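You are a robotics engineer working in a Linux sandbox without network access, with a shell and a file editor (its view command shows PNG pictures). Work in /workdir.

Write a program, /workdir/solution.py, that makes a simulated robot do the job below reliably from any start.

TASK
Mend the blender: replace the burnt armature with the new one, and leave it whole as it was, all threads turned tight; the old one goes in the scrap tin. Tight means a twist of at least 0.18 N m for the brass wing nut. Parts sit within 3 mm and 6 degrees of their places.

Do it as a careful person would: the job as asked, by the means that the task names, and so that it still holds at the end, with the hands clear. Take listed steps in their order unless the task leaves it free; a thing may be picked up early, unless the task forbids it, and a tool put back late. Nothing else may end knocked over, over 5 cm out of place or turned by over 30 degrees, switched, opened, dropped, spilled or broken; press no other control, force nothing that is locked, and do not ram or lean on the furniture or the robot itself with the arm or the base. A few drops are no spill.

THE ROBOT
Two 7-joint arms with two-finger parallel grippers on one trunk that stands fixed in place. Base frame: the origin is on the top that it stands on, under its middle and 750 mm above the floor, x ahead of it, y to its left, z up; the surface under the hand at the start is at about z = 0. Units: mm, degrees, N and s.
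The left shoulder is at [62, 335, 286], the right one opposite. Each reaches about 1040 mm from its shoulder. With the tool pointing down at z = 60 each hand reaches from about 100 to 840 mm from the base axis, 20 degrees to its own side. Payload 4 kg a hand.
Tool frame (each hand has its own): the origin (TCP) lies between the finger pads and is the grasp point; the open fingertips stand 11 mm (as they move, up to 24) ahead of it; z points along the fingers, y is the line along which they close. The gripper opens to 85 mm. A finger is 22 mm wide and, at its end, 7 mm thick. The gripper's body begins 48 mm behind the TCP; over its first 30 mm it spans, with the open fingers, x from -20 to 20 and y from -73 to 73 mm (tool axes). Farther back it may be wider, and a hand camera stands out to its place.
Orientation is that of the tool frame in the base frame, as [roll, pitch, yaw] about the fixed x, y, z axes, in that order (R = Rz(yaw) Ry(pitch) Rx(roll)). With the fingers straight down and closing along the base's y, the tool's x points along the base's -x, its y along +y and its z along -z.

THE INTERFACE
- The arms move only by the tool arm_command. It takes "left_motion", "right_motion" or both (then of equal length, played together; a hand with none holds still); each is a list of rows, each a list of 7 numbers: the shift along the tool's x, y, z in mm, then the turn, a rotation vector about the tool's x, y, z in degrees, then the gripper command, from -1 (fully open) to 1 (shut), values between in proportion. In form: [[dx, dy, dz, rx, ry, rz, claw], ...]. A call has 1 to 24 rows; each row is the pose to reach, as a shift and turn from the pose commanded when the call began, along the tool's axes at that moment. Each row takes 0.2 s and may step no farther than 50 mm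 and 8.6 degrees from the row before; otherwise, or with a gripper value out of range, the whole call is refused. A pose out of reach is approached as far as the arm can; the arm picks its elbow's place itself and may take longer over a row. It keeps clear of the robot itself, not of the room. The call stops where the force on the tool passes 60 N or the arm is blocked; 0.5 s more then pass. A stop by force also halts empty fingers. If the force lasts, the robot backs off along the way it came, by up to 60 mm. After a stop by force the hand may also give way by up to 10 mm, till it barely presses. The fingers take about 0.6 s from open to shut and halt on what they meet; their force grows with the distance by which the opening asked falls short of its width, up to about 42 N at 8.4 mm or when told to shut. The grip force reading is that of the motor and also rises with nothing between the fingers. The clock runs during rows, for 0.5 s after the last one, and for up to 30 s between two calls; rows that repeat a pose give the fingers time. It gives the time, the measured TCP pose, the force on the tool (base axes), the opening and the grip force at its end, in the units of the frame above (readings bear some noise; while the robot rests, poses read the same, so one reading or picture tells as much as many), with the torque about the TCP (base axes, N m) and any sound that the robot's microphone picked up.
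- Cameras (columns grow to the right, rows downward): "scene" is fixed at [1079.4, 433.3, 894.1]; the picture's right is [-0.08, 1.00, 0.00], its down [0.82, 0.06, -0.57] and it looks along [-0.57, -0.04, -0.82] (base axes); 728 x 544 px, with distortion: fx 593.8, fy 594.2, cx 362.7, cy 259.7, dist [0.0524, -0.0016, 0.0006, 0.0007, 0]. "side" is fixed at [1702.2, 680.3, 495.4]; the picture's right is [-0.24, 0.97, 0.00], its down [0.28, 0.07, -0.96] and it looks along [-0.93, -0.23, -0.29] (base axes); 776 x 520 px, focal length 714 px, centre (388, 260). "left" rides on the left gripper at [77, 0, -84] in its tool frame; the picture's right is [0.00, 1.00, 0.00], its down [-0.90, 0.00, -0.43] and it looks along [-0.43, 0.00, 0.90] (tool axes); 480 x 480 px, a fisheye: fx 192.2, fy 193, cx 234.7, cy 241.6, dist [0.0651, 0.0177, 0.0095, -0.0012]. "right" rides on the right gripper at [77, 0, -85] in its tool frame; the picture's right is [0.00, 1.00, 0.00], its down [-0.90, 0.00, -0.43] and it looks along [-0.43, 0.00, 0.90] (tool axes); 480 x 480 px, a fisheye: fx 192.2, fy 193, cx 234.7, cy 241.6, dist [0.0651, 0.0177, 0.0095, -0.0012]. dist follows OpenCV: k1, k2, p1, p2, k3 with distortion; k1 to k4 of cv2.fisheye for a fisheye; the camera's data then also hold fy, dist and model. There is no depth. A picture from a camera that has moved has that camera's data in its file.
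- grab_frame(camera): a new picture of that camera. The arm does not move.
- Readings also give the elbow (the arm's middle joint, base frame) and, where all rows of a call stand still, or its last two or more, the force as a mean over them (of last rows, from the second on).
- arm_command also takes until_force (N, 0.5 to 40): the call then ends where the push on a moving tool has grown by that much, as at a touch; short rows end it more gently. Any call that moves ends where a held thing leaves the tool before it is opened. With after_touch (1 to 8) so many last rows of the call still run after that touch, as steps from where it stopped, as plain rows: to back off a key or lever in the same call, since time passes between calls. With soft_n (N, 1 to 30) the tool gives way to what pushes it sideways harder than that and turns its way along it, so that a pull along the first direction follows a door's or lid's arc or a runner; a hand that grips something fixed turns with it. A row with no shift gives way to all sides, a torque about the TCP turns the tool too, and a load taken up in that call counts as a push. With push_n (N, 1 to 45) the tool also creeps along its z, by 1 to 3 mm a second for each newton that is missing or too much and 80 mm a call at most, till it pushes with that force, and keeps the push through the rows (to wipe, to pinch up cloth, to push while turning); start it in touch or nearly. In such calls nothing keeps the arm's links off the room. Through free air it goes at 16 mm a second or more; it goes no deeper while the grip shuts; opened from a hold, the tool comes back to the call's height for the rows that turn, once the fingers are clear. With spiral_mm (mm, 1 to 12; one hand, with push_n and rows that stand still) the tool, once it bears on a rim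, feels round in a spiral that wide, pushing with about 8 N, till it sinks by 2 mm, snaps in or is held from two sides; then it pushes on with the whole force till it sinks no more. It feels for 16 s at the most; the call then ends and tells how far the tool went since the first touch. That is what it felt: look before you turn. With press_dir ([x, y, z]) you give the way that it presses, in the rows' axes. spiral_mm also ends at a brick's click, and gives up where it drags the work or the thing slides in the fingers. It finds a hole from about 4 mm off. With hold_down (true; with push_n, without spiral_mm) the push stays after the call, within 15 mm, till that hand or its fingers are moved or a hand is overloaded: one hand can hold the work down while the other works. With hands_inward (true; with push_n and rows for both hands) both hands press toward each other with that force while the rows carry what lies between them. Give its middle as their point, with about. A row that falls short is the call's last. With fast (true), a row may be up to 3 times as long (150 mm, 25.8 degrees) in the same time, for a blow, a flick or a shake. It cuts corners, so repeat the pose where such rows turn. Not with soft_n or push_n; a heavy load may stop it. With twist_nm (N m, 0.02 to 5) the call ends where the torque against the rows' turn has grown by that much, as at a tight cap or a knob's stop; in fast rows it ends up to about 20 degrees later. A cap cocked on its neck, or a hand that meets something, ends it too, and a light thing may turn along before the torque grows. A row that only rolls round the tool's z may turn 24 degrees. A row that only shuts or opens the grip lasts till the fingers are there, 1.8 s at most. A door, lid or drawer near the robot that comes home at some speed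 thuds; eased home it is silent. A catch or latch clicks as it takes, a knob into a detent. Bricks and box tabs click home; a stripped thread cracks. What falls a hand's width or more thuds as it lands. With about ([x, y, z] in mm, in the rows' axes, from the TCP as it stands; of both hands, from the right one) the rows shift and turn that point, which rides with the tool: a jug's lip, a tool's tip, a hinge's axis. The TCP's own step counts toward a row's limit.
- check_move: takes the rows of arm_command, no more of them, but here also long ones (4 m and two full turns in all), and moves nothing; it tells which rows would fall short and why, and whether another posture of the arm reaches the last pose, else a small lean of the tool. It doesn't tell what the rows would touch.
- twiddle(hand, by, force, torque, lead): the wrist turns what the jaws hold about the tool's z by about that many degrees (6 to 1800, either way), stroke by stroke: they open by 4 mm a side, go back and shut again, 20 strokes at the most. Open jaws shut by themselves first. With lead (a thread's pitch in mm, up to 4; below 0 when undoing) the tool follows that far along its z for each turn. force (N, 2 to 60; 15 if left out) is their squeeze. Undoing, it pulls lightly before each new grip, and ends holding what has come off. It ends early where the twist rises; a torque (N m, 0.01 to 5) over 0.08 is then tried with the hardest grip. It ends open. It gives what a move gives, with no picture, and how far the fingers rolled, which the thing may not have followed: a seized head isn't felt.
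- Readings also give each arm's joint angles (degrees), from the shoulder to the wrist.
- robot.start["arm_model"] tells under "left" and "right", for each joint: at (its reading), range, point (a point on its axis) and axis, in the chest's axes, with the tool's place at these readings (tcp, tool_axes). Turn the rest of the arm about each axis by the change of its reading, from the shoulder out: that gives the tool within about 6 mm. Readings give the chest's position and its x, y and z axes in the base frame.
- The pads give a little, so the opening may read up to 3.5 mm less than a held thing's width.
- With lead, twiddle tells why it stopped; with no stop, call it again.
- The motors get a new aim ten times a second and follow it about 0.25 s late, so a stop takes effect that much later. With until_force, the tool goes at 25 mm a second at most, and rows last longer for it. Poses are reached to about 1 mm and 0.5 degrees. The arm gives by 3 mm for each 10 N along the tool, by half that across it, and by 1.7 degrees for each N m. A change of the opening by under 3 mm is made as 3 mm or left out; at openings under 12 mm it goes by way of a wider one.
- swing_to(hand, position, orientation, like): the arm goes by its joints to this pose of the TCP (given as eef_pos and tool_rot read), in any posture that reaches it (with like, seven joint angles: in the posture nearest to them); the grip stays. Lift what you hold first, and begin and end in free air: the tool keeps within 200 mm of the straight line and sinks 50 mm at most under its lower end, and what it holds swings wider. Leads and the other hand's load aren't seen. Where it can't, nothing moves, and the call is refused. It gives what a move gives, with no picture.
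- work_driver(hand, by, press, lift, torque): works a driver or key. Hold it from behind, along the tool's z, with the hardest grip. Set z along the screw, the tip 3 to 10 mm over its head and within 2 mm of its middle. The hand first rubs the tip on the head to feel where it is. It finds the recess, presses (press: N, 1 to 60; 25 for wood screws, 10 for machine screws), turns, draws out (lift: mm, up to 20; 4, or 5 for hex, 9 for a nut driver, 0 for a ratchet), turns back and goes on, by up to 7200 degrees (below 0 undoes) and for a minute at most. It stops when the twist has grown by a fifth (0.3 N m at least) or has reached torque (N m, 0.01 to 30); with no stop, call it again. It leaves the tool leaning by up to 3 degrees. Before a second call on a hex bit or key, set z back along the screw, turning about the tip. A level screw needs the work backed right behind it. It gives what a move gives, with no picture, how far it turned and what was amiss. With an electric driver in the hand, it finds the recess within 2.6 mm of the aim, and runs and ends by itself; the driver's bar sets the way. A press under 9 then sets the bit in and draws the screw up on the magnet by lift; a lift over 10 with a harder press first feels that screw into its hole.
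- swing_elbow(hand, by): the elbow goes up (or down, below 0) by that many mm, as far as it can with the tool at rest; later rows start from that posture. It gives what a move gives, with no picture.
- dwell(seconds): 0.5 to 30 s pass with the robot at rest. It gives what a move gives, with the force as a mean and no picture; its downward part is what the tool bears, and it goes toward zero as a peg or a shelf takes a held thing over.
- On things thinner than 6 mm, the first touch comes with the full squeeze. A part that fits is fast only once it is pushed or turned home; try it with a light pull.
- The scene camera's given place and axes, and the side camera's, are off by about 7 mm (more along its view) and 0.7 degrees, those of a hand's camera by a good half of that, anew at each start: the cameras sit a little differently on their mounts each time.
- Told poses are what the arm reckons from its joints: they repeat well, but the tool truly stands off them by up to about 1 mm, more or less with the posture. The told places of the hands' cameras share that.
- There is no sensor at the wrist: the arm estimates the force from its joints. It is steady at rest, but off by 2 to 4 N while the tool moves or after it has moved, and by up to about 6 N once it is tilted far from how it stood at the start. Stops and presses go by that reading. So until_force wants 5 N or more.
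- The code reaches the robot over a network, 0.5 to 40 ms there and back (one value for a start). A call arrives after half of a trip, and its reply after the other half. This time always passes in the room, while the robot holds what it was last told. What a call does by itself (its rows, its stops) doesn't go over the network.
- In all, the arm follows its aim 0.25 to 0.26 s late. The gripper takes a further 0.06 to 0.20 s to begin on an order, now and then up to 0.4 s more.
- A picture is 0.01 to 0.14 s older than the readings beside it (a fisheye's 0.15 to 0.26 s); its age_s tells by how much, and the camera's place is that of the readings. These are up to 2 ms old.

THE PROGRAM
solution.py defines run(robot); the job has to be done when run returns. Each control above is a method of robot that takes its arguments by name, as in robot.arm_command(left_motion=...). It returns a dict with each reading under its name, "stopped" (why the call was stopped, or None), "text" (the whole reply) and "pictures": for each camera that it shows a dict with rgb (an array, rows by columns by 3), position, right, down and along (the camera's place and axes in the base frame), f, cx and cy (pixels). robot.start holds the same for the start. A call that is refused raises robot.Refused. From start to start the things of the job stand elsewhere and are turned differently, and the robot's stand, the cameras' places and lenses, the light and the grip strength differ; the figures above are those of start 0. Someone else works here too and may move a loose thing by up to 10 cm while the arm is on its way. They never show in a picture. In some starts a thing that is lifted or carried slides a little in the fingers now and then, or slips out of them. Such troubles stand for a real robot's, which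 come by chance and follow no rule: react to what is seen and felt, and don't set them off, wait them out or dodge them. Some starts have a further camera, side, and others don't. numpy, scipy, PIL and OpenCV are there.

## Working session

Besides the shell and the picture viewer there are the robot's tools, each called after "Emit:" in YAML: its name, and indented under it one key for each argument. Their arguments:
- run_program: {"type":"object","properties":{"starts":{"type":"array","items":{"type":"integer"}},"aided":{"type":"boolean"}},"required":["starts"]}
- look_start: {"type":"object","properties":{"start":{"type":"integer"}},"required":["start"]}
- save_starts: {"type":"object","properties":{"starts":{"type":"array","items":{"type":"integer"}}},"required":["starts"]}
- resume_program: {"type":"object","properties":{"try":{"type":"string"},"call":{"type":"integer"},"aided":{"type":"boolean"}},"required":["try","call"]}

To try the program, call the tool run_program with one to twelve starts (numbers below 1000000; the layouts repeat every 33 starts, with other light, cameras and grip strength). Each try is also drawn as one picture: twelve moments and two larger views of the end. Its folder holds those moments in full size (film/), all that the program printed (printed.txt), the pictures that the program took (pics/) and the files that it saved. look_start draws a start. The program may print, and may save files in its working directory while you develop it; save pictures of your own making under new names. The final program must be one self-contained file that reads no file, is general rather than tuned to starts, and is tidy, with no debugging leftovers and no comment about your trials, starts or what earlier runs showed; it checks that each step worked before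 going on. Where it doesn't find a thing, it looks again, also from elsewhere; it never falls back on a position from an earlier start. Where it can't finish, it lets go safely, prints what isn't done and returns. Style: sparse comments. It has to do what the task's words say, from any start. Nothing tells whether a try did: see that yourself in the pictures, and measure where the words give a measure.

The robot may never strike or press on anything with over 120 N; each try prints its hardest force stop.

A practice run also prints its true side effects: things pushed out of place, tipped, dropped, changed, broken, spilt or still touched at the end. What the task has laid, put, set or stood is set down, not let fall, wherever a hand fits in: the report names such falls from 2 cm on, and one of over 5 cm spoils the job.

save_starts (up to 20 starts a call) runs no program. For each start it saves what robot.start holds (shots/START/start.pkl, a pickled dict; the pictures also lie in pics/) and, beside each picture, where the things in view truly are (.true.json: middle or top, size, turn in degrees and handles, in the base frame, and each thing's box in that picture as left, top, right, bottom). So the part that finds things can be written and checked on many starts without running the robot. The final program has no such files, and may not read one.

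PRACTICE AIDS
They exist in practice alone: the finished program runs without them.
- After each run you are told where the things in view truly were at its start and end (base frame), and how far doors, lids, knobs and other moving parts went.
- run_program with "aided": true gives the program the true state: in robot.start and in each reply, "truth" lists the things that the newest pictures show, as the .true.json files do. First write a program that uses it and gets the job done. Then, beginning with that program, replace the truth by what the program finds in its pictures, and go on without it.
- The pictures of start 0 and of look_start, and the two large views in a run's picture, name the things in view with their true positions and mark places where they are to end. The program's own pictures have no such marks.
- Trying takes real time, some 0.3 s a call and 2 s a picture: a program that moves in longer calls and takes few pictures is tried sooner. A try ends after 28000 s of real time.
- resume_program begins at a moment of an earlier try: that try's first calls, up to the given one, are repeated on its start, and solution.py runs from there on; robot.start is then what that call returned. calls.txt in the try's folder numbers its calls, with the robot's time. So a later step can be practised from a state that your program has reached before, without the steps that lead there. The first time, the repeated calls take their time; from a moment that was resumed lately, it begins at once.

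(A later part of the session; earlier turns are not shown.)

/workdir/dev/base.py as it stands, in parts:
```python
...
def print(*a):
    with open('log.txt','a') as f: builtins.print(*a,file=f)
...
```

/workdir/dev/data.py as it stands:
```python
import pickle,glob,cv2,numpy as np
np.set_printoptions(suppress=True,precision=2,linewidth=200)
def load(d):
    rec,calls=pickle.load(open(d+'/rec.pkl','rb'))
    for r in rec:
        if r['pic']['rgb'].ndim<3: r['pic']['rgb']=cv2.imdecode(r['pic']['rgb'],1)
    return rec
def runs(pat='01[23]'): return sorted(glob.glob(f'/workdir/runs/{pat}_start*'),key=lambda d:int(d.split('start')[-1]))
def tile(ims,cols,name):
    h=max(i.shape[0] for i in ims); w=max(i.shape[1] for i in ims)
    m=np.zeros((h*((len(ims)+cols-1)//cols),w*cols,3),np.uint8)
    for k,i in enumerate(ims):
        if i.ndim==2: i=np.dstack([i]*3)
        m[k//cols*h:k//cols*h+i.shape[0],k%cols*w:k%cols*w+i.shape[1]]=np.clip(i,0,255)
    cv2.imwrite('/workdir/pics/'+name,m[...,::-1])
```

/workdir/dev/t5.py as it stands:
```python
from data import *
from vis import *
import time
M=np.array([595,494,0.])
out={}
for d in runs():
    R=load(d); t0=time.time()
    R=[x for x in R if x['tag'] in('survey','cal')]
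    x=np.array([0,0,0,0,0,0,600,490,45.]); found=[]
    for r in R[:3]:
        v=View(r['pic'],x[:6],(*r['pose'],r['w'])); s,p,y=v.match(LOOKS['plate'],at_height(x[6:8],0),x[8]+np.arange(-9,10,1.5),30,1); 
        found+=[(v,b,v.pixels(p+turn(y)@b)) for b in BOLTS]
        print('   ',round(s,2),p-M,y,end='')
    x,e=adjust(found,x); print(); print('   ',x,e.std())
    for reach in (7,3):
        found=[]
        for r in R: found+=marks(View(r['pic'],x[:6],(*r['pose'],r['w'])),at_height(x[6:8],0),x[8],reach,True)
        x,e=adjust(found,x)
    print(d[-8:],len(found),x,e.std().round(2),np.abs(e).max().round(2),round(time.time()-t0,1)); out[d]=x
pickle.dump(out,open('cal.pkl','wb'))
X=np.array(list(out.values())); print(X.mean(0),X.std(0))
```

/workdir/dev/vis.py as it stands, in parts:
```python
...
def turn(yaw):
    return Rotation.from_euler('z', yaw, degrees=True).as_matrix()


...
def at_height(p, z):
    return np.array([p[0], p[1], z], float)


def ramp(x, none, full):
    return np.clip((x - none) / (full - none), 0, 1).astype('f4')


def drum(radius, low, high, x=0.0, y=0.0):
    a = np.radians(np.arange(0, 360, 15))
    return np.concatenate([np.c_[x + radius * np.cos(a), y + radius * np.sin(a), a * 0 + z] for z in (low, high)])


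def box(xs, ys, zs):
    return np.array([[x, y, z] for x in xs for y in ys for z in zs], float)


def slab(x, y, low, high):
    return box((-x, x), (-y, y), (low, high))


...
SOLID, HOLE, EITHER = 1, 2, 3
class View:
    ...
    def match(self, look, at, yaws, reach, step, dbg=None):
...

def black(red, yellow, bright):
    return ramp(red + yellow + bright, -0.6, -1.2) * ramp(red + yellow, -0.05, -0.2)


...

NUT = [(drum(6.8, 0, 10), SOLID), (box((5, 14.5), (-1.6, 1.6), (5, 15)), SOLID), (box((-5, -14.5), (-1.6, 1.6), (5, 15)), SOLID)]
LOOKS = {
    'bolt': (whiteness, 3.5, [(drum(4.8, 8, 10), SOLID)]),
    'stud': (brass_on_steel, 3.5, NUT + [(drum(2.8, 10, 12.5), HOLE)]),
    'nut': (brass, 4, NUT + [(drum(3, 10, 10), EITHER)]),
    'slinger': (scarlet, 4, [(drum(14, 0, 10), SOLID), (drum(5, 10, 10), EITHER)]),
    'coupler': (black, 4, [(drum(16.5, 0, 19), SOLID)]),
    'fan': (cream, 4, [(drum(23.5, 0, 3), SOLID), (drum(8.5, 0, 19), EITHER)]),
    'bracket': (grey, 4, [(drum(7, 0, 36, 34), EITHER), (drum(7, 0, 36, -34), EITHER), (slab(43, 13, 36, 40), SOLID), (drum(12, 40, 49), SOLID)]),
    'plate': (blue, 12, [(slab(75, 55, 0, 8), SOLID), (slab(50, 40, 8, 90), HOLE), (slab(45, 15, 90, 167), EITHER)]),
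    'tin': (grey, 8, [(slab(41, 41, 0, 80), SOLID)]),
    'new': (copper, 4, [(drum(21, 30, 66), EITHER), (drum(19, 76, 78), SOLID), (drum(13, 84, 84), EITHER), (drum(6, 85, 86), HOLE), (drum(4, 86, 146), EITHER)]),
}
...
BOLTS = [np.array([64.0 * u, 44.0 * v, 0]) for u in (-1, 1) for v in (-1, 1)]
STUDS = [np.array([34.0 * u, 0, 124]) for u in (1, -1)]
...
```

View /workdir/pics/a.png

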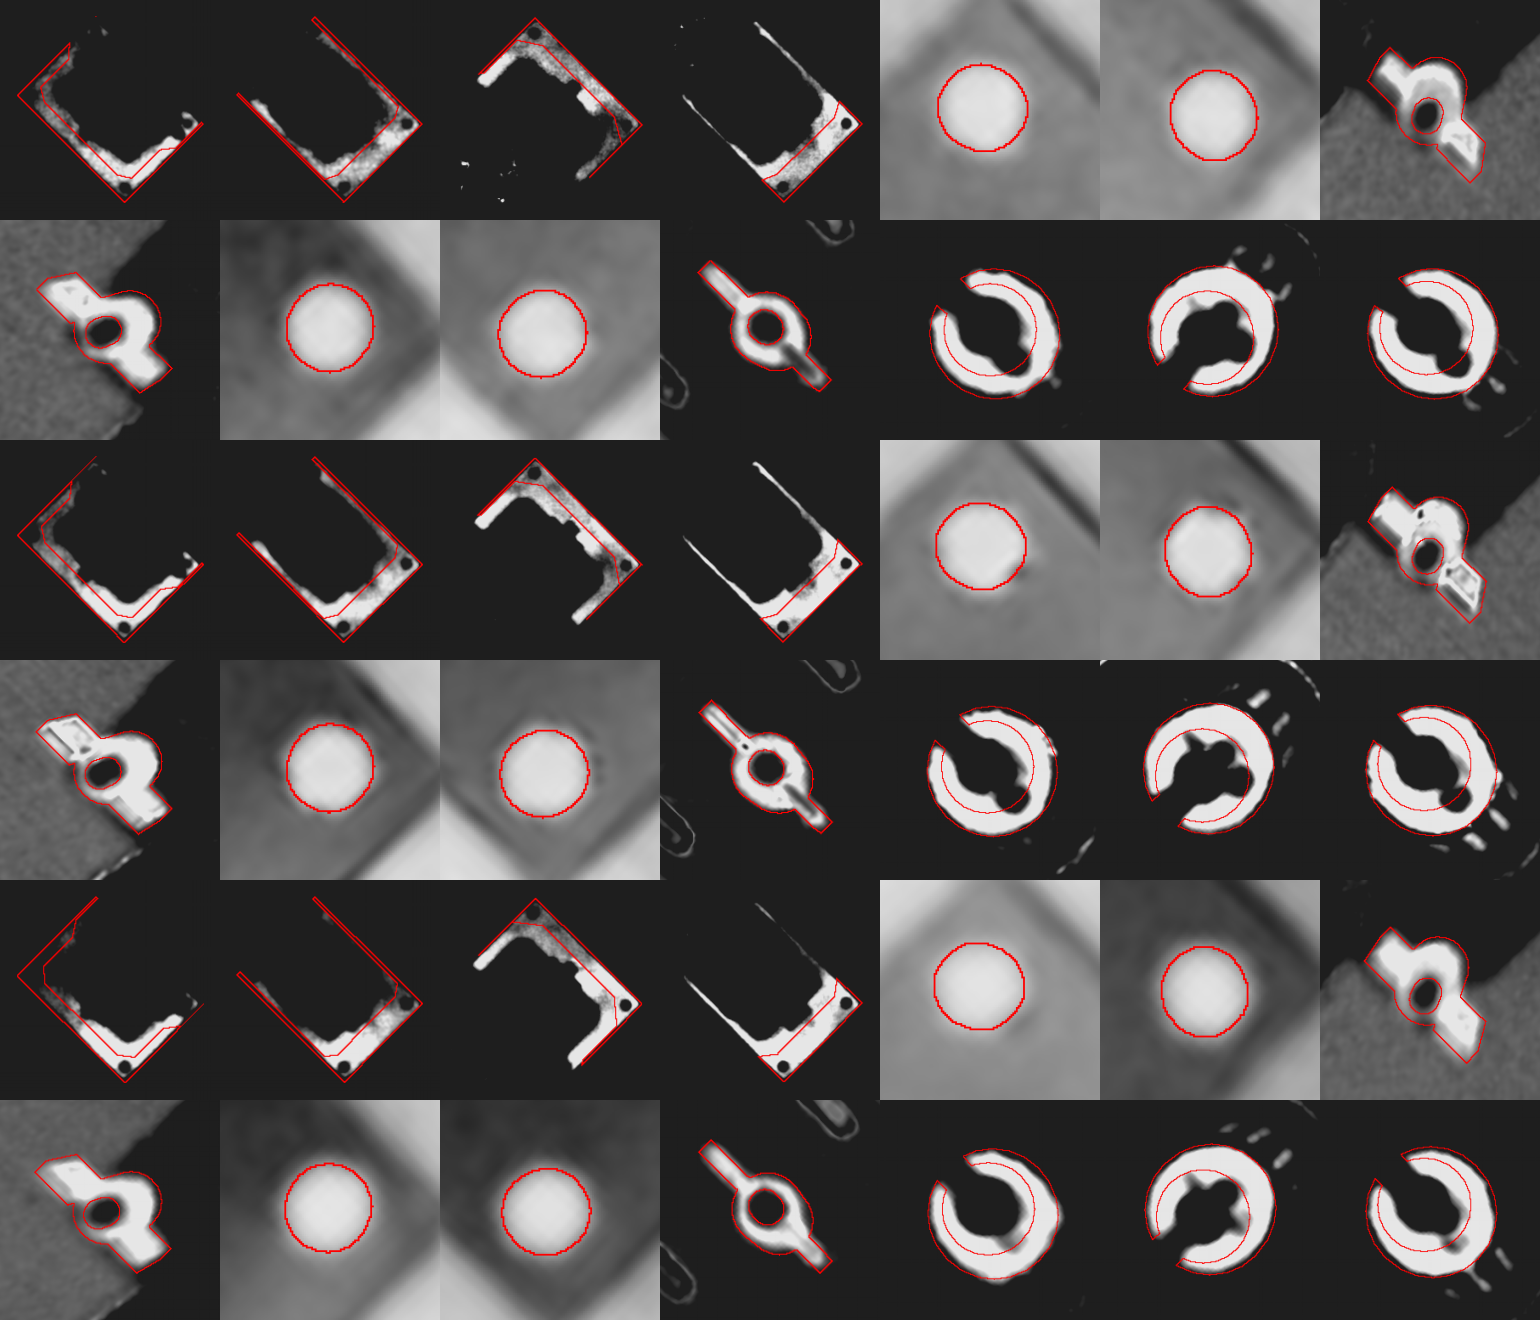

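```bash
cd /workdir/dev && python - <<'E'
s=open('vis.py').read()
s=s.replace("'plate': (blue, 12, [(slab(75, 55, 0, 8), SOLID), (slab(50, 40, 8, 90), HOLE), (slab(45, 15, 90, 167), EITHER)])","'plate': (bluish, 12, [(slab(75, 55, 0, 8), SOLID), (slab(46, 35, 8, 84), EITHER), (slab(48, 13, 84, 138), EITHER), (drum(17, 130, 165), EITHER)])")
s=s.replace("def black(","def bluish(red, yellow, bright):\n    return ramp(red + yellow, -0.25, -0.7)\n\n\ndef black(")
open('vis.py','w').write(s)
E
cat > t7.py <<'E'
from data import *
from vis import *
C=pickle.load(open('cal.pkl','rb'))
S={}
for d in runs()[::2]:
    R=load(d); x=C[d]
    for r in R:
        w=r['tag'].split()
        V=lambda:View(r['pic'],x[:6],(*r['pose'],r['w']))
        if w[0] in('near','parked'):
            t=sorted([t for t in r['truth'] if w[1] in t['name']],key=lambda t:np.linalg.norm(t['centre']-r['pose'][0]))[0]
            S.setdefault(w[1],[]).append((V(),at_height(t['centre'],0),t['yaw']))
    for r in R[4:7]:
        for p in STUDS[:1]: S.setdefault('stud',[]).append((View(r['pic'],x[:6],(*r['pose'],r['w'])),at_height(x[6:8],0)+turn(x[8])@p,45))
nut=lambda r,h,a,b,t,L:[(drum(r,0,h),SOLID),(box((5,L),(-t,t),(a,b)),SOLID),(box((-5,-L),(-t,t),(a,b)),SOLID)]
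F={'nut':(lambda *p:nut(*p)+[(drum(3,p[1],p[1]),EITHER)],[6.8,9,5,15,1.6,14.5]),
'stud':(lambda *p:nut(*p[:6])+[(drum(p[6],p[1],p[7]),HOLE)],[6.8,9,5,15,1.6,14.5,2.8,12.5]),
'slinger':(lambda r,h:[(drum(r,0,h),SOLID),(drum(5,10,10),EITHER)],[14,10]),
'coupler':(lambda r,h:[(drum(r,0,h),SOLID)],[16.5,19]),
'fan':(lambda r,h:[(drum(r,0,h),SOLID),(drum(8.5,0,19),EITHER)],[23.5,3]),
'bracket':(lambda a,b,z:[(drum(7,0,36,34),EITHER),(drum(7,0,36,-34),EITHER),(slab(a,b,z,40),SOLID),(drum(12,40,49),SOLID)],[43,13,36]),
'new':(lambda r,z,z2:[(drum(21,30,66),EITHER),(drum(r,z,z2),SOLID),(drum(13,84,84),EITHER),(drum(6,85,86),HOLE),(drum(4,86,146),EITHER)],[18,76,78])}
for n,(f,p) in F.items():
    p=np.array(p,float)
    def sc(p): return np.mean([v.match((*LOOKS[n][:2],f(*p)),a,[y],2.5,.25)[0] for v,a,y in S[n][:24]])
    b=b0=sc(p)
    for st in (1,.5,.25):
        for k in range(len(p)):
            for sg in (1,-1):
                while 1:
                    q=p.copy(); q[k]+=sg*st; s=sc(q)
                    if s<=b: break
                    p,b=q,s
    print(n,p,round(b0,3),round(b,3))
E
time python t7.py
```

```text
nut [ 6.8   8.25  5.   13.25  1.6  13.75] 0.809 0.828
stud [ 6.05  7.75  5.   13.    1.6  13.5   2.8  13.25] 0.595 0.652
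slinger [14.   9.5] 0.91 0.912
coupler [15.75 19.25] 0.864 0.879
fan [23.5   2.75] 0.899 0.9
bracket [43.   13.   39.25] 0.903 0.906
new [17.5 72.  78. ] 0.867 0.877
real	0m54.206s
user	0m53.233s
sys	0m2.048s
```

```bash
cd /workdir/dev && python - <<'E'
s=open('vis.py').read()
s=s.replace("NUT = [(drum(6.8, 0, 10), SOLID), (box((5, 14.5), (-1.6, 1.6), (5, 15)), SOLID), (box((-5, -14.5), (-1.6, 1.6), (5, 15)), SOLID)]","NUT = [(drum(6.6, 0, 8), SOLID)] + [(box((5 * s, 13.7 * s), (-1.6, 1.6), (5, 13.2)), SOLID) for s in (-1, 1)]")
s=s.replace("drum(2.8, 10, 12.5)","drum(2.8, 8, 13)").replace("drum(3, 10, 10)","drum(3, 8, 8)").replace("drum(16.5, 0, 19)","drum(15.8, 0, 19.2)").replace("slab(43, 13, 36, 40)","slab(43, 13, 38, 40)").replace("drum(19, 76, 78)","drum(17.5, 72, 78)")
open('vis.py','w').write(s)
s=open('t5.py').read()
s=s.replace("        print('   ',round(s,2),p-M,y,end='')\n","").replace("print(); print('   ',x,e.std())","x0=x")
s=s.replace("round(time.time()-t0,1))","x0[6:])")
open('t5.py','w').write(s)
E
python t5.py; cat > t8.py <<'E'
from data import *
from vis import *
C=pickle.load(open('cal.pkl','rb')); M=np.array([595,494,0.])
P=lambda u,v:M+turn(45)@[u,v,0]
slots={'coupler':[P(-75,-110)],'slinger':[P(-30,-110)],'nut':[P(12,-110),P(54,-110)],'bracket':[P(130,5)],'fan':[P(125,65)]}
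E={}
for d in runs():
    R=load(d); x=C[d]
    for r in R:
        w=r['tag'].split()
        if w[0] in('near','seek','parked','raised'):
            if w[1]=='new': 
                if w[0]=='raised': continue
                a=[at_height(t['centre'],0) for t in r['truth'] if 'new' in t['name']][0]
            else: a=min(slots[w[1]],key=lambda p:np.linalg.norm(p-r['pose'][0]))
            if w[0]=='raised': a=r['pose'][0]+r['pose'][1][:,2]*dict(coupler=26.5,slinger=25.5,bracket=56,fan=34,nut=26.5)[w[1]]
            s,p,y=View(r['pic'],x[:6],(*r['pose'],r['w'])).match(LOOKS[w[1]],a,np.arange(33,58,3) if w[1]=='nut' else np.arange(42,48.1,.5) if w[1]=='bracket' else [0],4,.2)
            if s>.4: E.setdefault(r['tag'],[]).append([*((p-a)@r['pose'][1])[:2],y,s])
for k in sorted(E,key=lambda k:k.split()[::-1]): e=np.array(E[k]); print(f'{k:16}',len(e),e.mean(0),e.std(0),e[:,3].min().round(2))
for k in ('near slinger','near coupler','near fan','near bracket','raised slinger','raised fan','raised bracket'): print(k,np.array(E[k])[:,:2].T.round(1))
E
python t8.py
```

```text
2_start0 22 [ -2.67   0.13   6.88   0.26  -0.2   -0.06 594.67 494.74  44.78] 0.17 0.4 [595.25 494.5   44.99]
2_start1 22 [  3.43  -0.32   0.25   0.15   0.32   0.19 594.84 494.17  45.41] 0.21 0.49 [595.73 493.73  45.  ]
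2_start2 22 [  3.28  -3.45   4.95  -0.1    0.06  -0.04 594.95 494.23  45.04] 0.2 0.65 [595.88 493.87  45.14]
3_start3 24 [  3.11   6.18   4.1   -0.16   0.09   0.01 595.33 494.31  44.99] 0.24 0.65 [596.1  493.87  45.03]
3_start4 24 [ -0.21   0.72   2.69   0.3   -0.32  -0.13 594.76 494.22  45.22] 0.19 0.4 [595.62 494.12  44.97]
3_start5 24 [  1.41  -0.35   2.93   0.2    0.22   0.09 594.39 494.28  45.04] 0.23 0.53 [595.49 493.75  45.05]
3_start6 24 [ -0.89  -1.87  -2.82   0.     0.59   0.34 594.81 493.97  45.13] 0.25 0.67 [595.11 493.38  44.96]
3_start7 24 [ -2.59  -3.91  -2.16   0.05  -0.09   0.09 594.46 494.34  44.87] 0.25 0.74 [595.1  493.87  44.98]
3_start8 24 [ -1.2   -0.93  -3.41   0.34   0.32   0.14 594.84 494.07  44.7 ] 0.22 0.59 [595.38 493.13  45.02]
3_start9 24 [  1.52  -1.    -0.06  -0.53  -0.15  -0.07 594.65 494.74  45.03] 0.15 0.33 [595.57 494.61  45.01]
_start10 24 [ -1.04  -1.4   -0.97  -0.19   0.01   0.01 595.63 493.45  44.57] 0.42 1.28 [596.73 493.73  44.99]
_start11 24 [ -0.35  -2.58   2.53  -0.16   0.3    0.19 594.45 494.52  45.12] 0.24 0.53 [595.1  493.87  45.03]
_start12 24 [ -0.53   0.33   1.18   0.09  -0.18   0.05 594.24 494.43  44.71] 0.32 0.93 [595.   493.25  45.01]
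_start13 24 [  0.14   1.8    5.92   0.13   0.01  -0.03 596.13 494.87  45.1 ] 0.37 0.76 [597.75 495.    45.03]
_start14 24 [ -2.11  -1.11  -1.89  -0.15   0.31   0.26 594.67 495.    44.89] 0.26 0.67 [595.12 494.62  45.01]
[  0.09  -0.52   1.34   0.01   0.09   0.07 594.85 494.35  44.97] [1.97 2.32 3.15 0.22 0.24 0.13 0.48 0.38 0.21]
near bracket     12 [ 1.23  0.21 44.79  0.91] [0.55 0.3  0.32 0.01] 0.88
parked bracket   12 [ 1.2   0.33 44.79  0.91] [0.69 0.38 0.25 0.01] 0.88
raised bracket   15 [ 1.63  0.22 44.83  0.81] [0.48 0.33 0.43 0.03] 0.76
seek bracket     12 [ 1.13  0.14 44.83  0.9 ] [0.53 0.42 0.24 0.01] 0.86
near coupler     15 [0.57 0.19 0.   0.88] [0.53 0.43 0.   0.01] 0.86
parked coupler   15 [0.66 0.08 0.   0.88] [0.56 0.48 0.   0.01] 0.87
raised coupler   15 [0.73 0.07 0.   0.85] [0.83 0.19 0.   0.01] 0.83
seek coupler     15 [0.72 0.19 0.   0.89] [0.6  0.39 0.   0.01] 0.86
near fan         12 [0.74 0.53 0.   0.9 ] [0.64 0.48 0.   0.01] 0.87
parked fan       12 [0.79 0.79 0.   0.9 ] [0.74 0.45 0.   0.01] 0.87
raised fan       15 [0.71 0.16 0.   0.89] [0.44 0.28 0.   0.02] 0.83
seek fan         12 [0.66 0.45 0.   0.91] [0.62 0.44 0.   0.02] 0.86
near new         30 [ 0.33 -0.02  0.    0.88] [0.49 0.44 0.   0.03] 0.82
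seek new         15 [0.76 0.07 0.   0.86] [0.39 0.65 0.   0.03] 0.81
near nut         24 [-0.48  0.34 45.38  0.8 ] [1.52 0.65 0.99 0.06] 0.55
parked nut       30 [-0.92 -0.15 47.1   0.8 ] [2.02 1.15 2.47 0.09] 0.51
raised nut       29 [ 0.89  0.02 43.55  0.73] [1.31 0.33 2.57 0.06] 0.52
seek nut         26 [-0.5   0.18 46.27  0.78] [1.92 0.37 1.48 0.05] 0.59
near slinger     12 [0.14 0.35 0.   0.91] [0.6  0.29 0.   0.01] 0.9
parked slinger   12 [0.19 0.28 0.   0.91] [0.6  0.26 0.   0.01] 0.9
raised slinger   15 [-0.08  0.12  0.    0.9 ] [0.48 0.27 0.   0.02] 0.85
seek slinger     12 [0.13 0.22 0.   0.9 ] [0.62 0.27 0.   0.01] 0.88
near slinger [[ 0.4  0.4  0.3  0.4 -0.6  0.3 -0.7 -0.6 -0.  -0.3  1.6  0.4]
 [ 0.7  0.4 -0.   0.4  0.6  0.8  0.4  0.3 -0.3  0.3  0.4  0.1]]
near coupler [[ 0.8  0.6  0.4  1.   0.3  0.4 -0.   0.4  0.4  1.4 -0.4  0.7  0.4  1.8  0.1]
 [-0.3  0.3  0.1  0.7  0.8  0.1 -0.3 -0.1  0.1  0.3  1.   0.4 -0.4  0.4 -0.4]]
near fan [[ 1.7  0.3  0.1  2.   0.8  0.8  0.6 -0.3  0.   0.8  0.8  1.1]
 [ 0.8  1.4 -0.1  0.9  0.3  0.6  0.8  1.1  0.  -0.   0.6 -0. ]]
near bracket [[ 1.6  1.3  1.   0.8  1.   0.7  0.1  1.3  1.6  1.1  2.3  2. ]
 [ 0.7  0.1 -0.1  0.3  0.1  0.4  0.1  0.7  0.4 -0.  -0.  -0.3]]
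raised slinger [[-0.1  0.7  0.4 -0.1 -0.1 -1.   0.  -0.8 -0.3  0.6 -0.6  0.  -0.3  0.6 -0.1]
 [-0.1  0.1 -0.1  0.4  0.1  0.1  0.3 -0.3  0.3  0.3  0.6  0.  -0.3  0.6 -0.1]]
raised fan [[ 1.   0.7  0.1  1.   0.3  0.6  1.6  0.6  0.6  0.7 -0.3  0.6  1.1  1.1  1. ]
 [-0.1  0.1 -0.4  0.4  0.   0.3  0.4  0.3  0.3  0.1  0.6  0.  -0.3  0.6  0.1]]
raised bracket [[ 1.6  0.8  1.   1.4  1.8  1.8  2.4  1.7  2.4  1.8  2.   1.6  0.7  1.7  1.7]
 [-0.4  0.3 -0.4  0.8  0.1  0.4  0.1  0.3  0.4 -0.1  0.3  0.1  0.4  0.3  0.6]]
```

```bash
cd /workdir/dev && cat > t9.py <<'E'
from data import *
from vis import *
C=pickle.load(open('cal.pkl','rb')); M=np.array([595,494,0.])
for d in runs()[3:]:
    rec,calls=pickle.load(open(d+'/rec.pkl','rb')); x=C[d]
    # free-air errors above motor, by yaw, when open at stroke start
    o=[]
    for u in (34,-34):
        S=M+turn(45)@[u,0,0]
        c=[k for k in calls if np.linalg.norm(k['cmd'][:2]-S[:2])<.01 and k['left_opening']<16 and k['cmd'][2]<158 and k['t']<330]
        A=np.array([np.r_[np.array(k['left_eef_pos'])-k['cmd'],k['left_ft_force']] for k in c if k['yaw']<-200]); B=np.array([np.r_[np.array(k['left_eef_pos'])-k['cmd'],k['left_ft_force']] for k in c if k['yaw']>-200])
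        print(d[-7:],u,'vis',(at_height(x[6:8],0)+turn(x[8])@[u,0,0]-S)[:2],'grip',np.median(A,0),'end',np.median(B,0))
E
python t9.py; grep -h -E "screw 1[12]|tight|=.*nut" ../runs/013_start{3,4,5}/log.txt | cut -c1-150
```

```text
_start3 34 vis [0.33 0.3 ] grip [-0.14 -0.04  0.   -0.7   0.5   0.5 ] end [ 0.06  0.26  0.2  -1.    1.4   0.5 ]
_start3 -34 vis [0.32 0.31] grip [-0.06  0.09 -0.1  -0.15  0.95  0.05] end [ 0.04  0.34  0.1  -1.7   2.3  -0.4 ]
_start4 34 vis [-0.34  0.31] grip [-0.24  0.26 -0.05 -1.    0.1  -0.65] end [-0.24  0.26 -0.1  -1.1   0.7  -1.5 ]
_start4 -34 vis [-0.15  0.13] grip [-0.31 -0.06 -0.1  -0.5  -0.5  -2.05] end [-0.16  0.14  0.   -2.2   1.5  -2.3 ]
_start5 34 vis [-0.62  0.3 ] grip [-0.34  0.06  0.    0.05  0.5   0.7 ] end [-0.24  0.36 -0.1  -0.5   1.8   0.6 ]
_start5 -34 vis [-0.59  0.27] grip [-0.31 -0.06 -0.1   1.1   0.9   1.15] end [-0.26  0.24 -0.2  -1.    2.2   0.6 ]
_start6 34 vis [-0.25  0.02] grip [-0.24  0.01 -0.05 -1.6   0.75  0.95] end [-0.24  0.06 -0.1  -2.7   0.7   0.8 ]
_start6 -34 vis [-0.14 -0.09] grip [-0.21  0.19 -0.2  -0.65  0.7   0.65] end [-0.06  0.24 -0.2  -2.4   2.6   0.4 ]
_start7 34 vis [-0.49  0.28] grip [-0.39  0.31 -0.15 -1.1   1.15  1.85] end [-0.44  0.46 -0.2  -3.7   2.5   0.8 ]
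_start7 -34 vis [-0.59  0.39] grip [-0.26  0.19 -0.2  -0.4  -0.1   1.3 ] end [-0.46  0.14 -0.3  -3.8   3.1   0.6 ]
_start8 34 vis [-0.04 -0.06] grip [-0.24  0.06 -0.05 -1.15  1.25  1.4 ] end [-0.04 -0.14  0.2  -3.    1.5   0.6 ]
_start8 -34 vis [-0.29  0.19] grip [-0.11  0.04 -0.05 -1.25  1.75  1.15] end [-0.06 -0.46  0.   -3.5   1.4   0.4 ]
_start9 34 vis [-0.36  0.75] grip [-0.64  0.16 -0.15 -1.35 -0.65  0.8 ] end [-0.24  0.86 -0.2  -2.1   1.2   0.4 ]
_start9 -34 vis [-0.34  0.73] grip [-0.26  0.29 -0.3  -1.3  -0.95  0.9 ] end [-0.16  0.54 -0.4  -3.4   0.1   0.4 ]
start10 34 vis [ 0.81 -0.73] grip [ 1.06 -0.49 -0.05  1.55 -0.9   1.35] end [-0.14 -0.84 -0.6  -2.5  -0.9  -0.8 ]
start10 -34 vis [ 0.45 -0.37] grip [ 0.89 -0.41  0.1   1.75 -0.7   0.9 ] end [-0.26 -0.66 -0.2  -2.6  -0.8   0.  ]
start11 34 vis [-0.6   0.57] grip [-0.64  0.46  0.1  -3.1  -1.    2.1 ] end [-0.44  0.56  0.3  -4.3   0.4   0.8 ]
start11 -34 vis [-0.5   0.47] grip [-0.56  0.19 -0.1  -2.55 -1.05  2.  ] end [-0.06  0.74  0.1  -3.2   0.3   1.3 ]
start12 34 vis [-0.64  0.31] grip [-0.64  0.16 -0.15 -2.4  -0.1  -0.4 ] end [-0.84  0.26 -0.4  -4.3  -0.5  -0.5 ]
start12 -34 vis [-0.89  0.55] grip [-0.56 -0.06 -0.3  -1.9   0.1  -0.1 ] end [-0.56  0.14 -0.5  -3.8   0.3  -1.1 ]
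start13 34 vis [1.09 0.91] grip [ 0.56 -0.29  0.1   2.3   0.25  0.4 ] end [0.36 0.66 0.4  0.7  1.9  0.6 ]
start13 -34 vis [1.17 0.82] grip [ 0.54 -0.21 -0.15  2.05 -0.35  0.8 ] end [ 0.14  0.44  0.3  -0.5   1.8   0.7 ]
start14 34 vis [-0.28  0.95] grip [-0.14  0.16  0.15  0.2  -0.25  0.8 ] end [-0.24  0.96  0.1  -1.    2.    0.5 ]
start14 -34 vis [-0.37  1.04] grip [-0.11 -0.01 -0.05  0.   -0.05  1.7 ] end [-0.26  0.84 -0.1  -2.    2.9   0.5 ]
screw 11 -292 535.2 [619.  518.4 150.2] F [ 0.5 -1.   0.1] Tz 0.05 w 12.9 gf 32.5 
screw 12 -140 544.4 [618.7 517.7 150.3] F [0.6 0.  0.5] Tz 0.03 w 12.9 gf 32.4 ): the torque grew by the amount
tight -143 545.3 [618.7 517.8 150.3] F [0.4 1.5 0.9] Tz 0.39 w 12.9 gf 32.7 
tight -146 546.2 [618.7 517.8 150.3] F [ 0.  -1.1  0.3] Tz 0.45 w 13.3 gf 32.5 
tight -149 547.1 [618.7 517.8 150.3] F [-0.3 -1.3  0.7] Tz 0.5 w 13.3 gf 32.8 
   = {'name': 'brass wing nut', 'centre': [619.0, 518.0, 132.0], 'size': [29.0, 14.0, 16.0], 'yaw': 56.0, 'tilt': 0, 'foot_top_z': [124.0, 139.0]}
screw 11 -292 663.4 [571.  470.1 150. ] F [-0.2  2.9  0.1] Tz -0.13 w 12.9 gf 32.6 
screw 12 -150 673.4 [570.3 469.6 151.4] F [ 0.9  1.3 -0.7] Tz 0.18 w 12.9 gf 33.4 ): the torque grew by the amount
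tight -152 674.4 [570.3 469.6 151.4] F [2. 0. 1.] Tz 0.45 w 13.3 gf 32.8 
tight -156 675.3 [570.3 469.6 151.4] F [ 1.4 -0.5  1.4] Tz 0.6 w 13.3 gf 32.6 
tight -158 677.0 [570.4 469.7 151.4] F [ 0.1 -0.5  2.6] Tz 0.45 w 13.3 gf 33.1 
   = {'name': 'brass wing nut', 'centre': [571.0, 470.0, 132.0], 'size': [29.0, 14.0, 16.0], 'yaw': 46.0, 'tilt': 0, 'foot_top_z': [124.0, 139.0]}
screw 11 -292 529.8 [619.3 519.2 150.6] F [-3.6 -0.4 -1.4] Tz 0.03 w 12.9 gf 33.0 
screw 12 -140 538.2 [618.3 517.5 149.7] F [-1.4 -2.2 -2.1] Tz -0.07 w 12.9 gf 32.5 ): the torque grew by the amount
tight -143 539.9 [618.4 517.6 149.7] F [ 0.5 -3.7 -0.7] Tz 0.34 w 12.9 gf 32.7 
tight -146 540.8 [618.4 517.6 149.7] F [ 2.1 -2.4 -1.7] Tz 0.41 w 13.3 gf 33.2 
tight -149 541.7 [618.2 517.6 150. ] F [ 0.5 -2.9 -2. ] Tz 0.58 w 13.3 gf 32.8 
   = {'name': 'brass wing nut', 'centre': [619.0, 518.0, 132.0], 'size': [29.0, 14.0, 16.0], 'yaw': 55.0, 'tilt': 0, 'foot_top_z': [124.0, 139.0]}
screw 11 -292 663.5 [571.  470.2 150.7] F [-2.9 -2.2 -1. ] Tz 0.17 w 12.9 gf 32.8 
screw 12 -145 674.0 [571.1 470.1 150. ] F [ 0.3  0.6 -2.3] Tz 0.11 w 12.9 gf 32.4 ): the torque grew by the amount
tight -148 675.6 [571.  470.2 150. ] F [ 3.4 -1.  -1.9] Tz 0.5 w 13.3 gf 32.7 
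tight -151 676.5 [570.9 470.2 150. ] F [ 3.4 -0.1 -1.2] Tz 0.64 w 13.3 gf 33.2 
tight -154 677.5 [570.9 470.1 150. ] F [ 3.3 -2.3 -2. ] Tz 0.64 w 13.3 gf 32.4 
   = {'name': 'brass wing nut', 'centre': [571.0, 470.0, 132.0], 'size': [29.0, 14.0, 16.0], 'yaw': 51.0, 'tilt': 0, 'foot_top_z': [124.0, 139.0]}
screw 11 -292 538.3 [619.1 518.3 150.1] F [ 0.3 -1.7  2.7] Tz 0.18 w 12.8 gf 33.4 
screw 12 -121 545.1 [618.8 517.9 150.7] F [0.3 2.4 1.4] Tz 0.04 w 12.8 gf 33.8 : the torque grew by the amount 
tight -124 546.0 [618.9 518.  150.7] F [1.7 0.4 2.3] Tz 0.19 w 12.5 gf 34.5 
tight -127 546.9 [618.9 518.  150.7] F [ 1.1 -0.2  0.8] Tz 0.22 w 12.5 gf 33.4 
tight -130 547.9 [618.9 518.  150.7] F [0.4 1.2 0.5] Tz 0.34 w 12.8 gf 34.3 
   = {'name': 'brass wing nut', 'centre': [619.0, 518.0, 132.0], 'size': [29.0, 14.0, 16.0], 'yaw': 73.0, 'tilt': 0, 'foot_top_z': [124.0, 139.0]}
screw 11 -292 663.4 [571.3 470.4 150.6] F [0.  3.1 0.8] Tz 0.1 w 12.8 gf 34.1 
screw 12 -128 671.6 [570.5 469.  150. ] F [ 0.8  2.5 -0.3] Tz 0.07 w 12.8 gf 34.2 : the torque grew by the amount 
tight -132 673.3 [570.4 469.  150. ] F [ 1.6 -1.8  1. ] Tz 0.14 w 12.8 gf 34.2 
tight -134 674.2 [570.4 469.1 150. ] F [ 1.7 -1.5  1.2] Tz 0.34 w 12.8 gf 33.5 
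tight -138 675.1 [570.4 469.2 150. ] F [ 0.1 -2.3  1.5] Tz 0.51 w 13.1 gf 33.8 
   = {'name': 'brass wing nut', 'centre': [571.0, 470.0, 132.0], 'size': [29.0, 14.0, 16.0], 'yaw': 66.0, 'tilt': 0, 'foot_top_z': [124.0, 139.0]}
```

```bash
cd /workdir/dev && cat > t10.py <<'E'
from data import *
from vis import *
C=pickle.load(open('cal.pkl','rb')); M=np.array([595,494,0.])
for d in runs()[3:]:
    R=load(d); x=C[d]; o=[]
    calls=pickle.load(open(d+'/rec.pkl','rb'))[1]; el=np.array([c['left_elbow'] for c in calls]); mid=np.array([c['yaw']+c['left_joint angles'][6] for c in calls if not c['stopped']])
    for r in R:
        if r['tag'].split()[0] in('over','before'):
            v=View(r['pic'],x[:6],(*r['pose'],r['w'])); pl=at_height(x[6:8],0); e=[]
            for b in BOLTS[2:]:
                a=pl+turn(x[8])@b; s,p,_=v.match(LOOKS['bolt'],a,[0],4,.2); e.append(p-a)
            o.append(np.linalg.norm(np.mean(e,0)))
    print(d[-7:],np.round(o,1),el.min(0).round(),el.max(0).round(),mid.min().round(),mid.max().round())
E
python t10.py; grep -h -E "^on " ../runs/013_start{3,4,5,10,13}/log.txt | cut -c1-100
python -c "
from data import *
ims=[]
for d in runs()[3:6]:
    R=load(d); ims+=[R[i]['pic']['rgb'][60:380,75:395] for i in (39,40,41,42)]
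tile(ims,4,'a.png')"
```

```text
_start3 [0.2 0.1 0.3 0.3 0.2 0.3 0.2 0.2 0.1 0.3 0.6 0.5 0.2 0.5] [103.  84. 412.] [459. 628. 704.] -210.0 -105.0
_start4 [0.2 0.4 0.5 0.2 0.4 0.1 0.4 0.4 0.3 0.2 0.4 0.8 0.2 0.5] [ 49.  43. 409.] [460. 627. 706.] -209.0 -106.0
_start5 [0.1 0.2 0.2 0.4 0.4 0.2 0.4 0.1 0.3 0.4 0.4 0.7 0.4 0.6] [ 86. 109. 405.] [461. 628. 706.] -209.0 -112.0
_start6 [0.3 0.2 0.1 0.4 0.5 0.2 0.5 0.1 0.2 0.3 0.2 0.3 0.6 0.4] [150. 142. 420.] [457. 628. 697.] -210.0 -106.0
_start7 [0.4 0.6 0.6 0.4 0.7 0.9 0.7 0.6 0.4 0.5 0.7 1.1 0.9 0.7] [133. 129. 426.] [454. 629. 700.] -210.0 -109.0
_start8 [0.4 0.8 0.3 1.1 0.4 0.6 0.6 0.9 0.4 0.8 0.6 0.7 0.6 0.7] [147. 118. 421.] [456. 628. 690.] -210.0 -105.0
_start9 [0.5 0.2 0.4 0.4 0.2 0.4 0.4 0.1 0.  0.2 0.6 0.8 0.7 0.9] [ 78.  84. 410.] [459. 628. 706.] -209.0 -109.0
start10 [0.4 0.5 0.9 0.4 0.6 0.4 0.4 0.7 0.5 0.6 0.6 0.3 1.  0.4] [111.  69. 426.] [455. 628. 703.] -210.0 -108.0
start11 [0.4 0.4 0.4 0.  0.3 0.4 0.5 0.2 0.3 0.5 0.8 0.5 1.  0.4] [ 97. 109. 416.] [457. 628. 705.] -210.0 -104.0
start12 [0.  0.2 0.4 0.2 0.4 0.1 0.3 0.3 0.4 0.3 0.3 0.9 0.2 0.5] [146.  91. 404.] [462. 625. 697.] -209.0 -107.0
start13 [0.3 0.1 0.1 0.1 0.4 0.4 0.3 0.6 0.7 0.4 0.4 0.1 0.7 0.7] [162.  56. 422.] [456. 625. 691.] -209.0 -109.0
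start14 [0.3 0.4 0.7 0.1 0.8 0.6 0.6 0.6 0.6 0.2 0.5 0.9 0.3 0.6] [116.  96. 414.] [458. 626. 703.] -209.0 -104.0
on fan 396.6 [595.4 494.4 130.1] F [-1.7 -0.7  8.5] Tz 0.1 w 16.7 gf 32.6 
on bracket 417.9 [595.4 494.6 139.9] F [-1.9 -2.6  7.6] Tz 0.09 w 25.8 gf 32.3 
on nut 437.2 [619.3 518.4 155.5] F [-1.4  0.   5.5] Tz 0.05 w 12.9 gf 32.9 
on nut 565.4 [571.1 470.4 157. ] F [-1.5  1.   7.2] Tz 0.02 w 12.9 gf 32.6 
on slinger 695.0 [595.2 494.  158.2] F [-1.2  0.2  8. ] Tz 0.0 w 25.8 gf 32.6 
on coupler 712.5 [595.5 494.2 181.4] F [-0.1  0.4  1.9] Tz -0.04 w 32.7 gf 32.4 : the force on the t
on fan 394.1 [595.4 493.8 129.8] F [-1.7 -1.4  4.9] Tz 0.0 w 16.8 gf 33.0 
on bracket 415.4 [595.4 494.5 139.7] F [-1.3  0.   3.1] Tz -0.06 w 25.9 gf 32.5 
on nut 434.6 [618.8 517.9 155.9] F [ 0.1 -2.   3.4] Tz 0.11 w 12.9 gf 32.7 
on nut 561.0 [571.2 470.  155.7] F [-3.8 -1.4  2.4] Tz 0.01 w 12.9 gf 32.4 
on slinger 695.5 [594.7 494.  157.7] F [-2.2 -1.1  3.6] Tz 0.1 w 28.0 gf 32.8 
on coupler 713.9 [595.4 494.2 173.4] F [ 0.8 -1.5 -7.1] Tz -0.04 w 32.9 gf 33.0 : the force on the t
on fan 398.9 [594.8 494.  129.9] F [ 0.2 -0.1  2.7] Tz 0.17 w 16.8 gf 33.4 ): the force on the tool 
on bracket 420.2 [594.8 493.7 140. ] F [0.9 0.7 0.7] Tz -0.02 w 25.9 gf 33.9 ): the force on the too
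on nut 439.0 [618.8 517.7 155.8] F [ 0.5 -0.6  7.7] Tz 0.19 w 12.8 gf 33.4 
on nut 566.7 [570.4 469.6 156.3] F [0.9 0.7 3.2] Tz 0.18 w 12.8 gf 34.1 : the force on the tool chan
on slinger 693.4 [595.4 494.4 158.4] F [0.7 1.1 2.6] Tz 0.04 w 28.0 gf 33.0 ): the force on the tool
on coupler 710.9 [595.  494.1 178.6] F [ 3.   1.8 -1.9] Tz -0.1 w 32.8 gf 33.8 : the force on the to
on fan 400.9 [594.8 494.3 129.8] F [-0.1 -0.2  2.2] Tz 0.0 w 16.6 gf 39.1 ): the force on the tool c
on bracket 421.8 [595.3 494.1 139.9] F [-1.7 -0.8  8.1] Tz -0.14 w 25.9 gf 39.1 
on nut 441.0 [619.2 518.2 155.9] F [-2.9 -1.8  5.9] Tz -0.02 w 12.8 gf 38.7 
on nut 568.4 [571.  469.7 156. ] F [-2.   0.2  7.1] Tz -0.07 w 12.8 gf 39.0 
on slinger 698.6 [595.3 493.8 158.5] F [0.4 0.7 1.9] Tz -0.02 w 28.2 gf 39.1 ): the force on the too
on coupler 716.0 [595.9 494.3 178. ] F [ 0.3  1.5 -0.4] Tz -0.13 w 32.6 gf 38.8 : the force on the t
on fan 397.8 [595.  493.9 130.1] F [-1.5 -0.5  7.9] Tz 0.07 w 16.8 gf 34.9 
on bracket 419.2 [595.4 494.  139.3] F [-0.8 -1.5  6.7] Tz 0.0 w 26.0 gf 34.5 
on nut 438.7 [619.2 518.2 155.8] F [-1.6 -0.6  5.2] Tz -0.03 w 12.9 gf 34.6 
on nut 565.8 [570.8 469.6 156.1] F [-2.4 -0.3  6.9] Tz 0.1 w 12.9 gf 34.6 
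on slinger 690.4 [594.9 494.  158.1] F [-1.4  0.3  2.2] Tz 0.01 w 28.0 gf 34.6 ): the force on the t
on coupler 708.1 [596.2 493.6 177.1] F [0.  1.1 1.2] Tz 0.13 w 32.8 gf 34.8 : the force on the tool 
```

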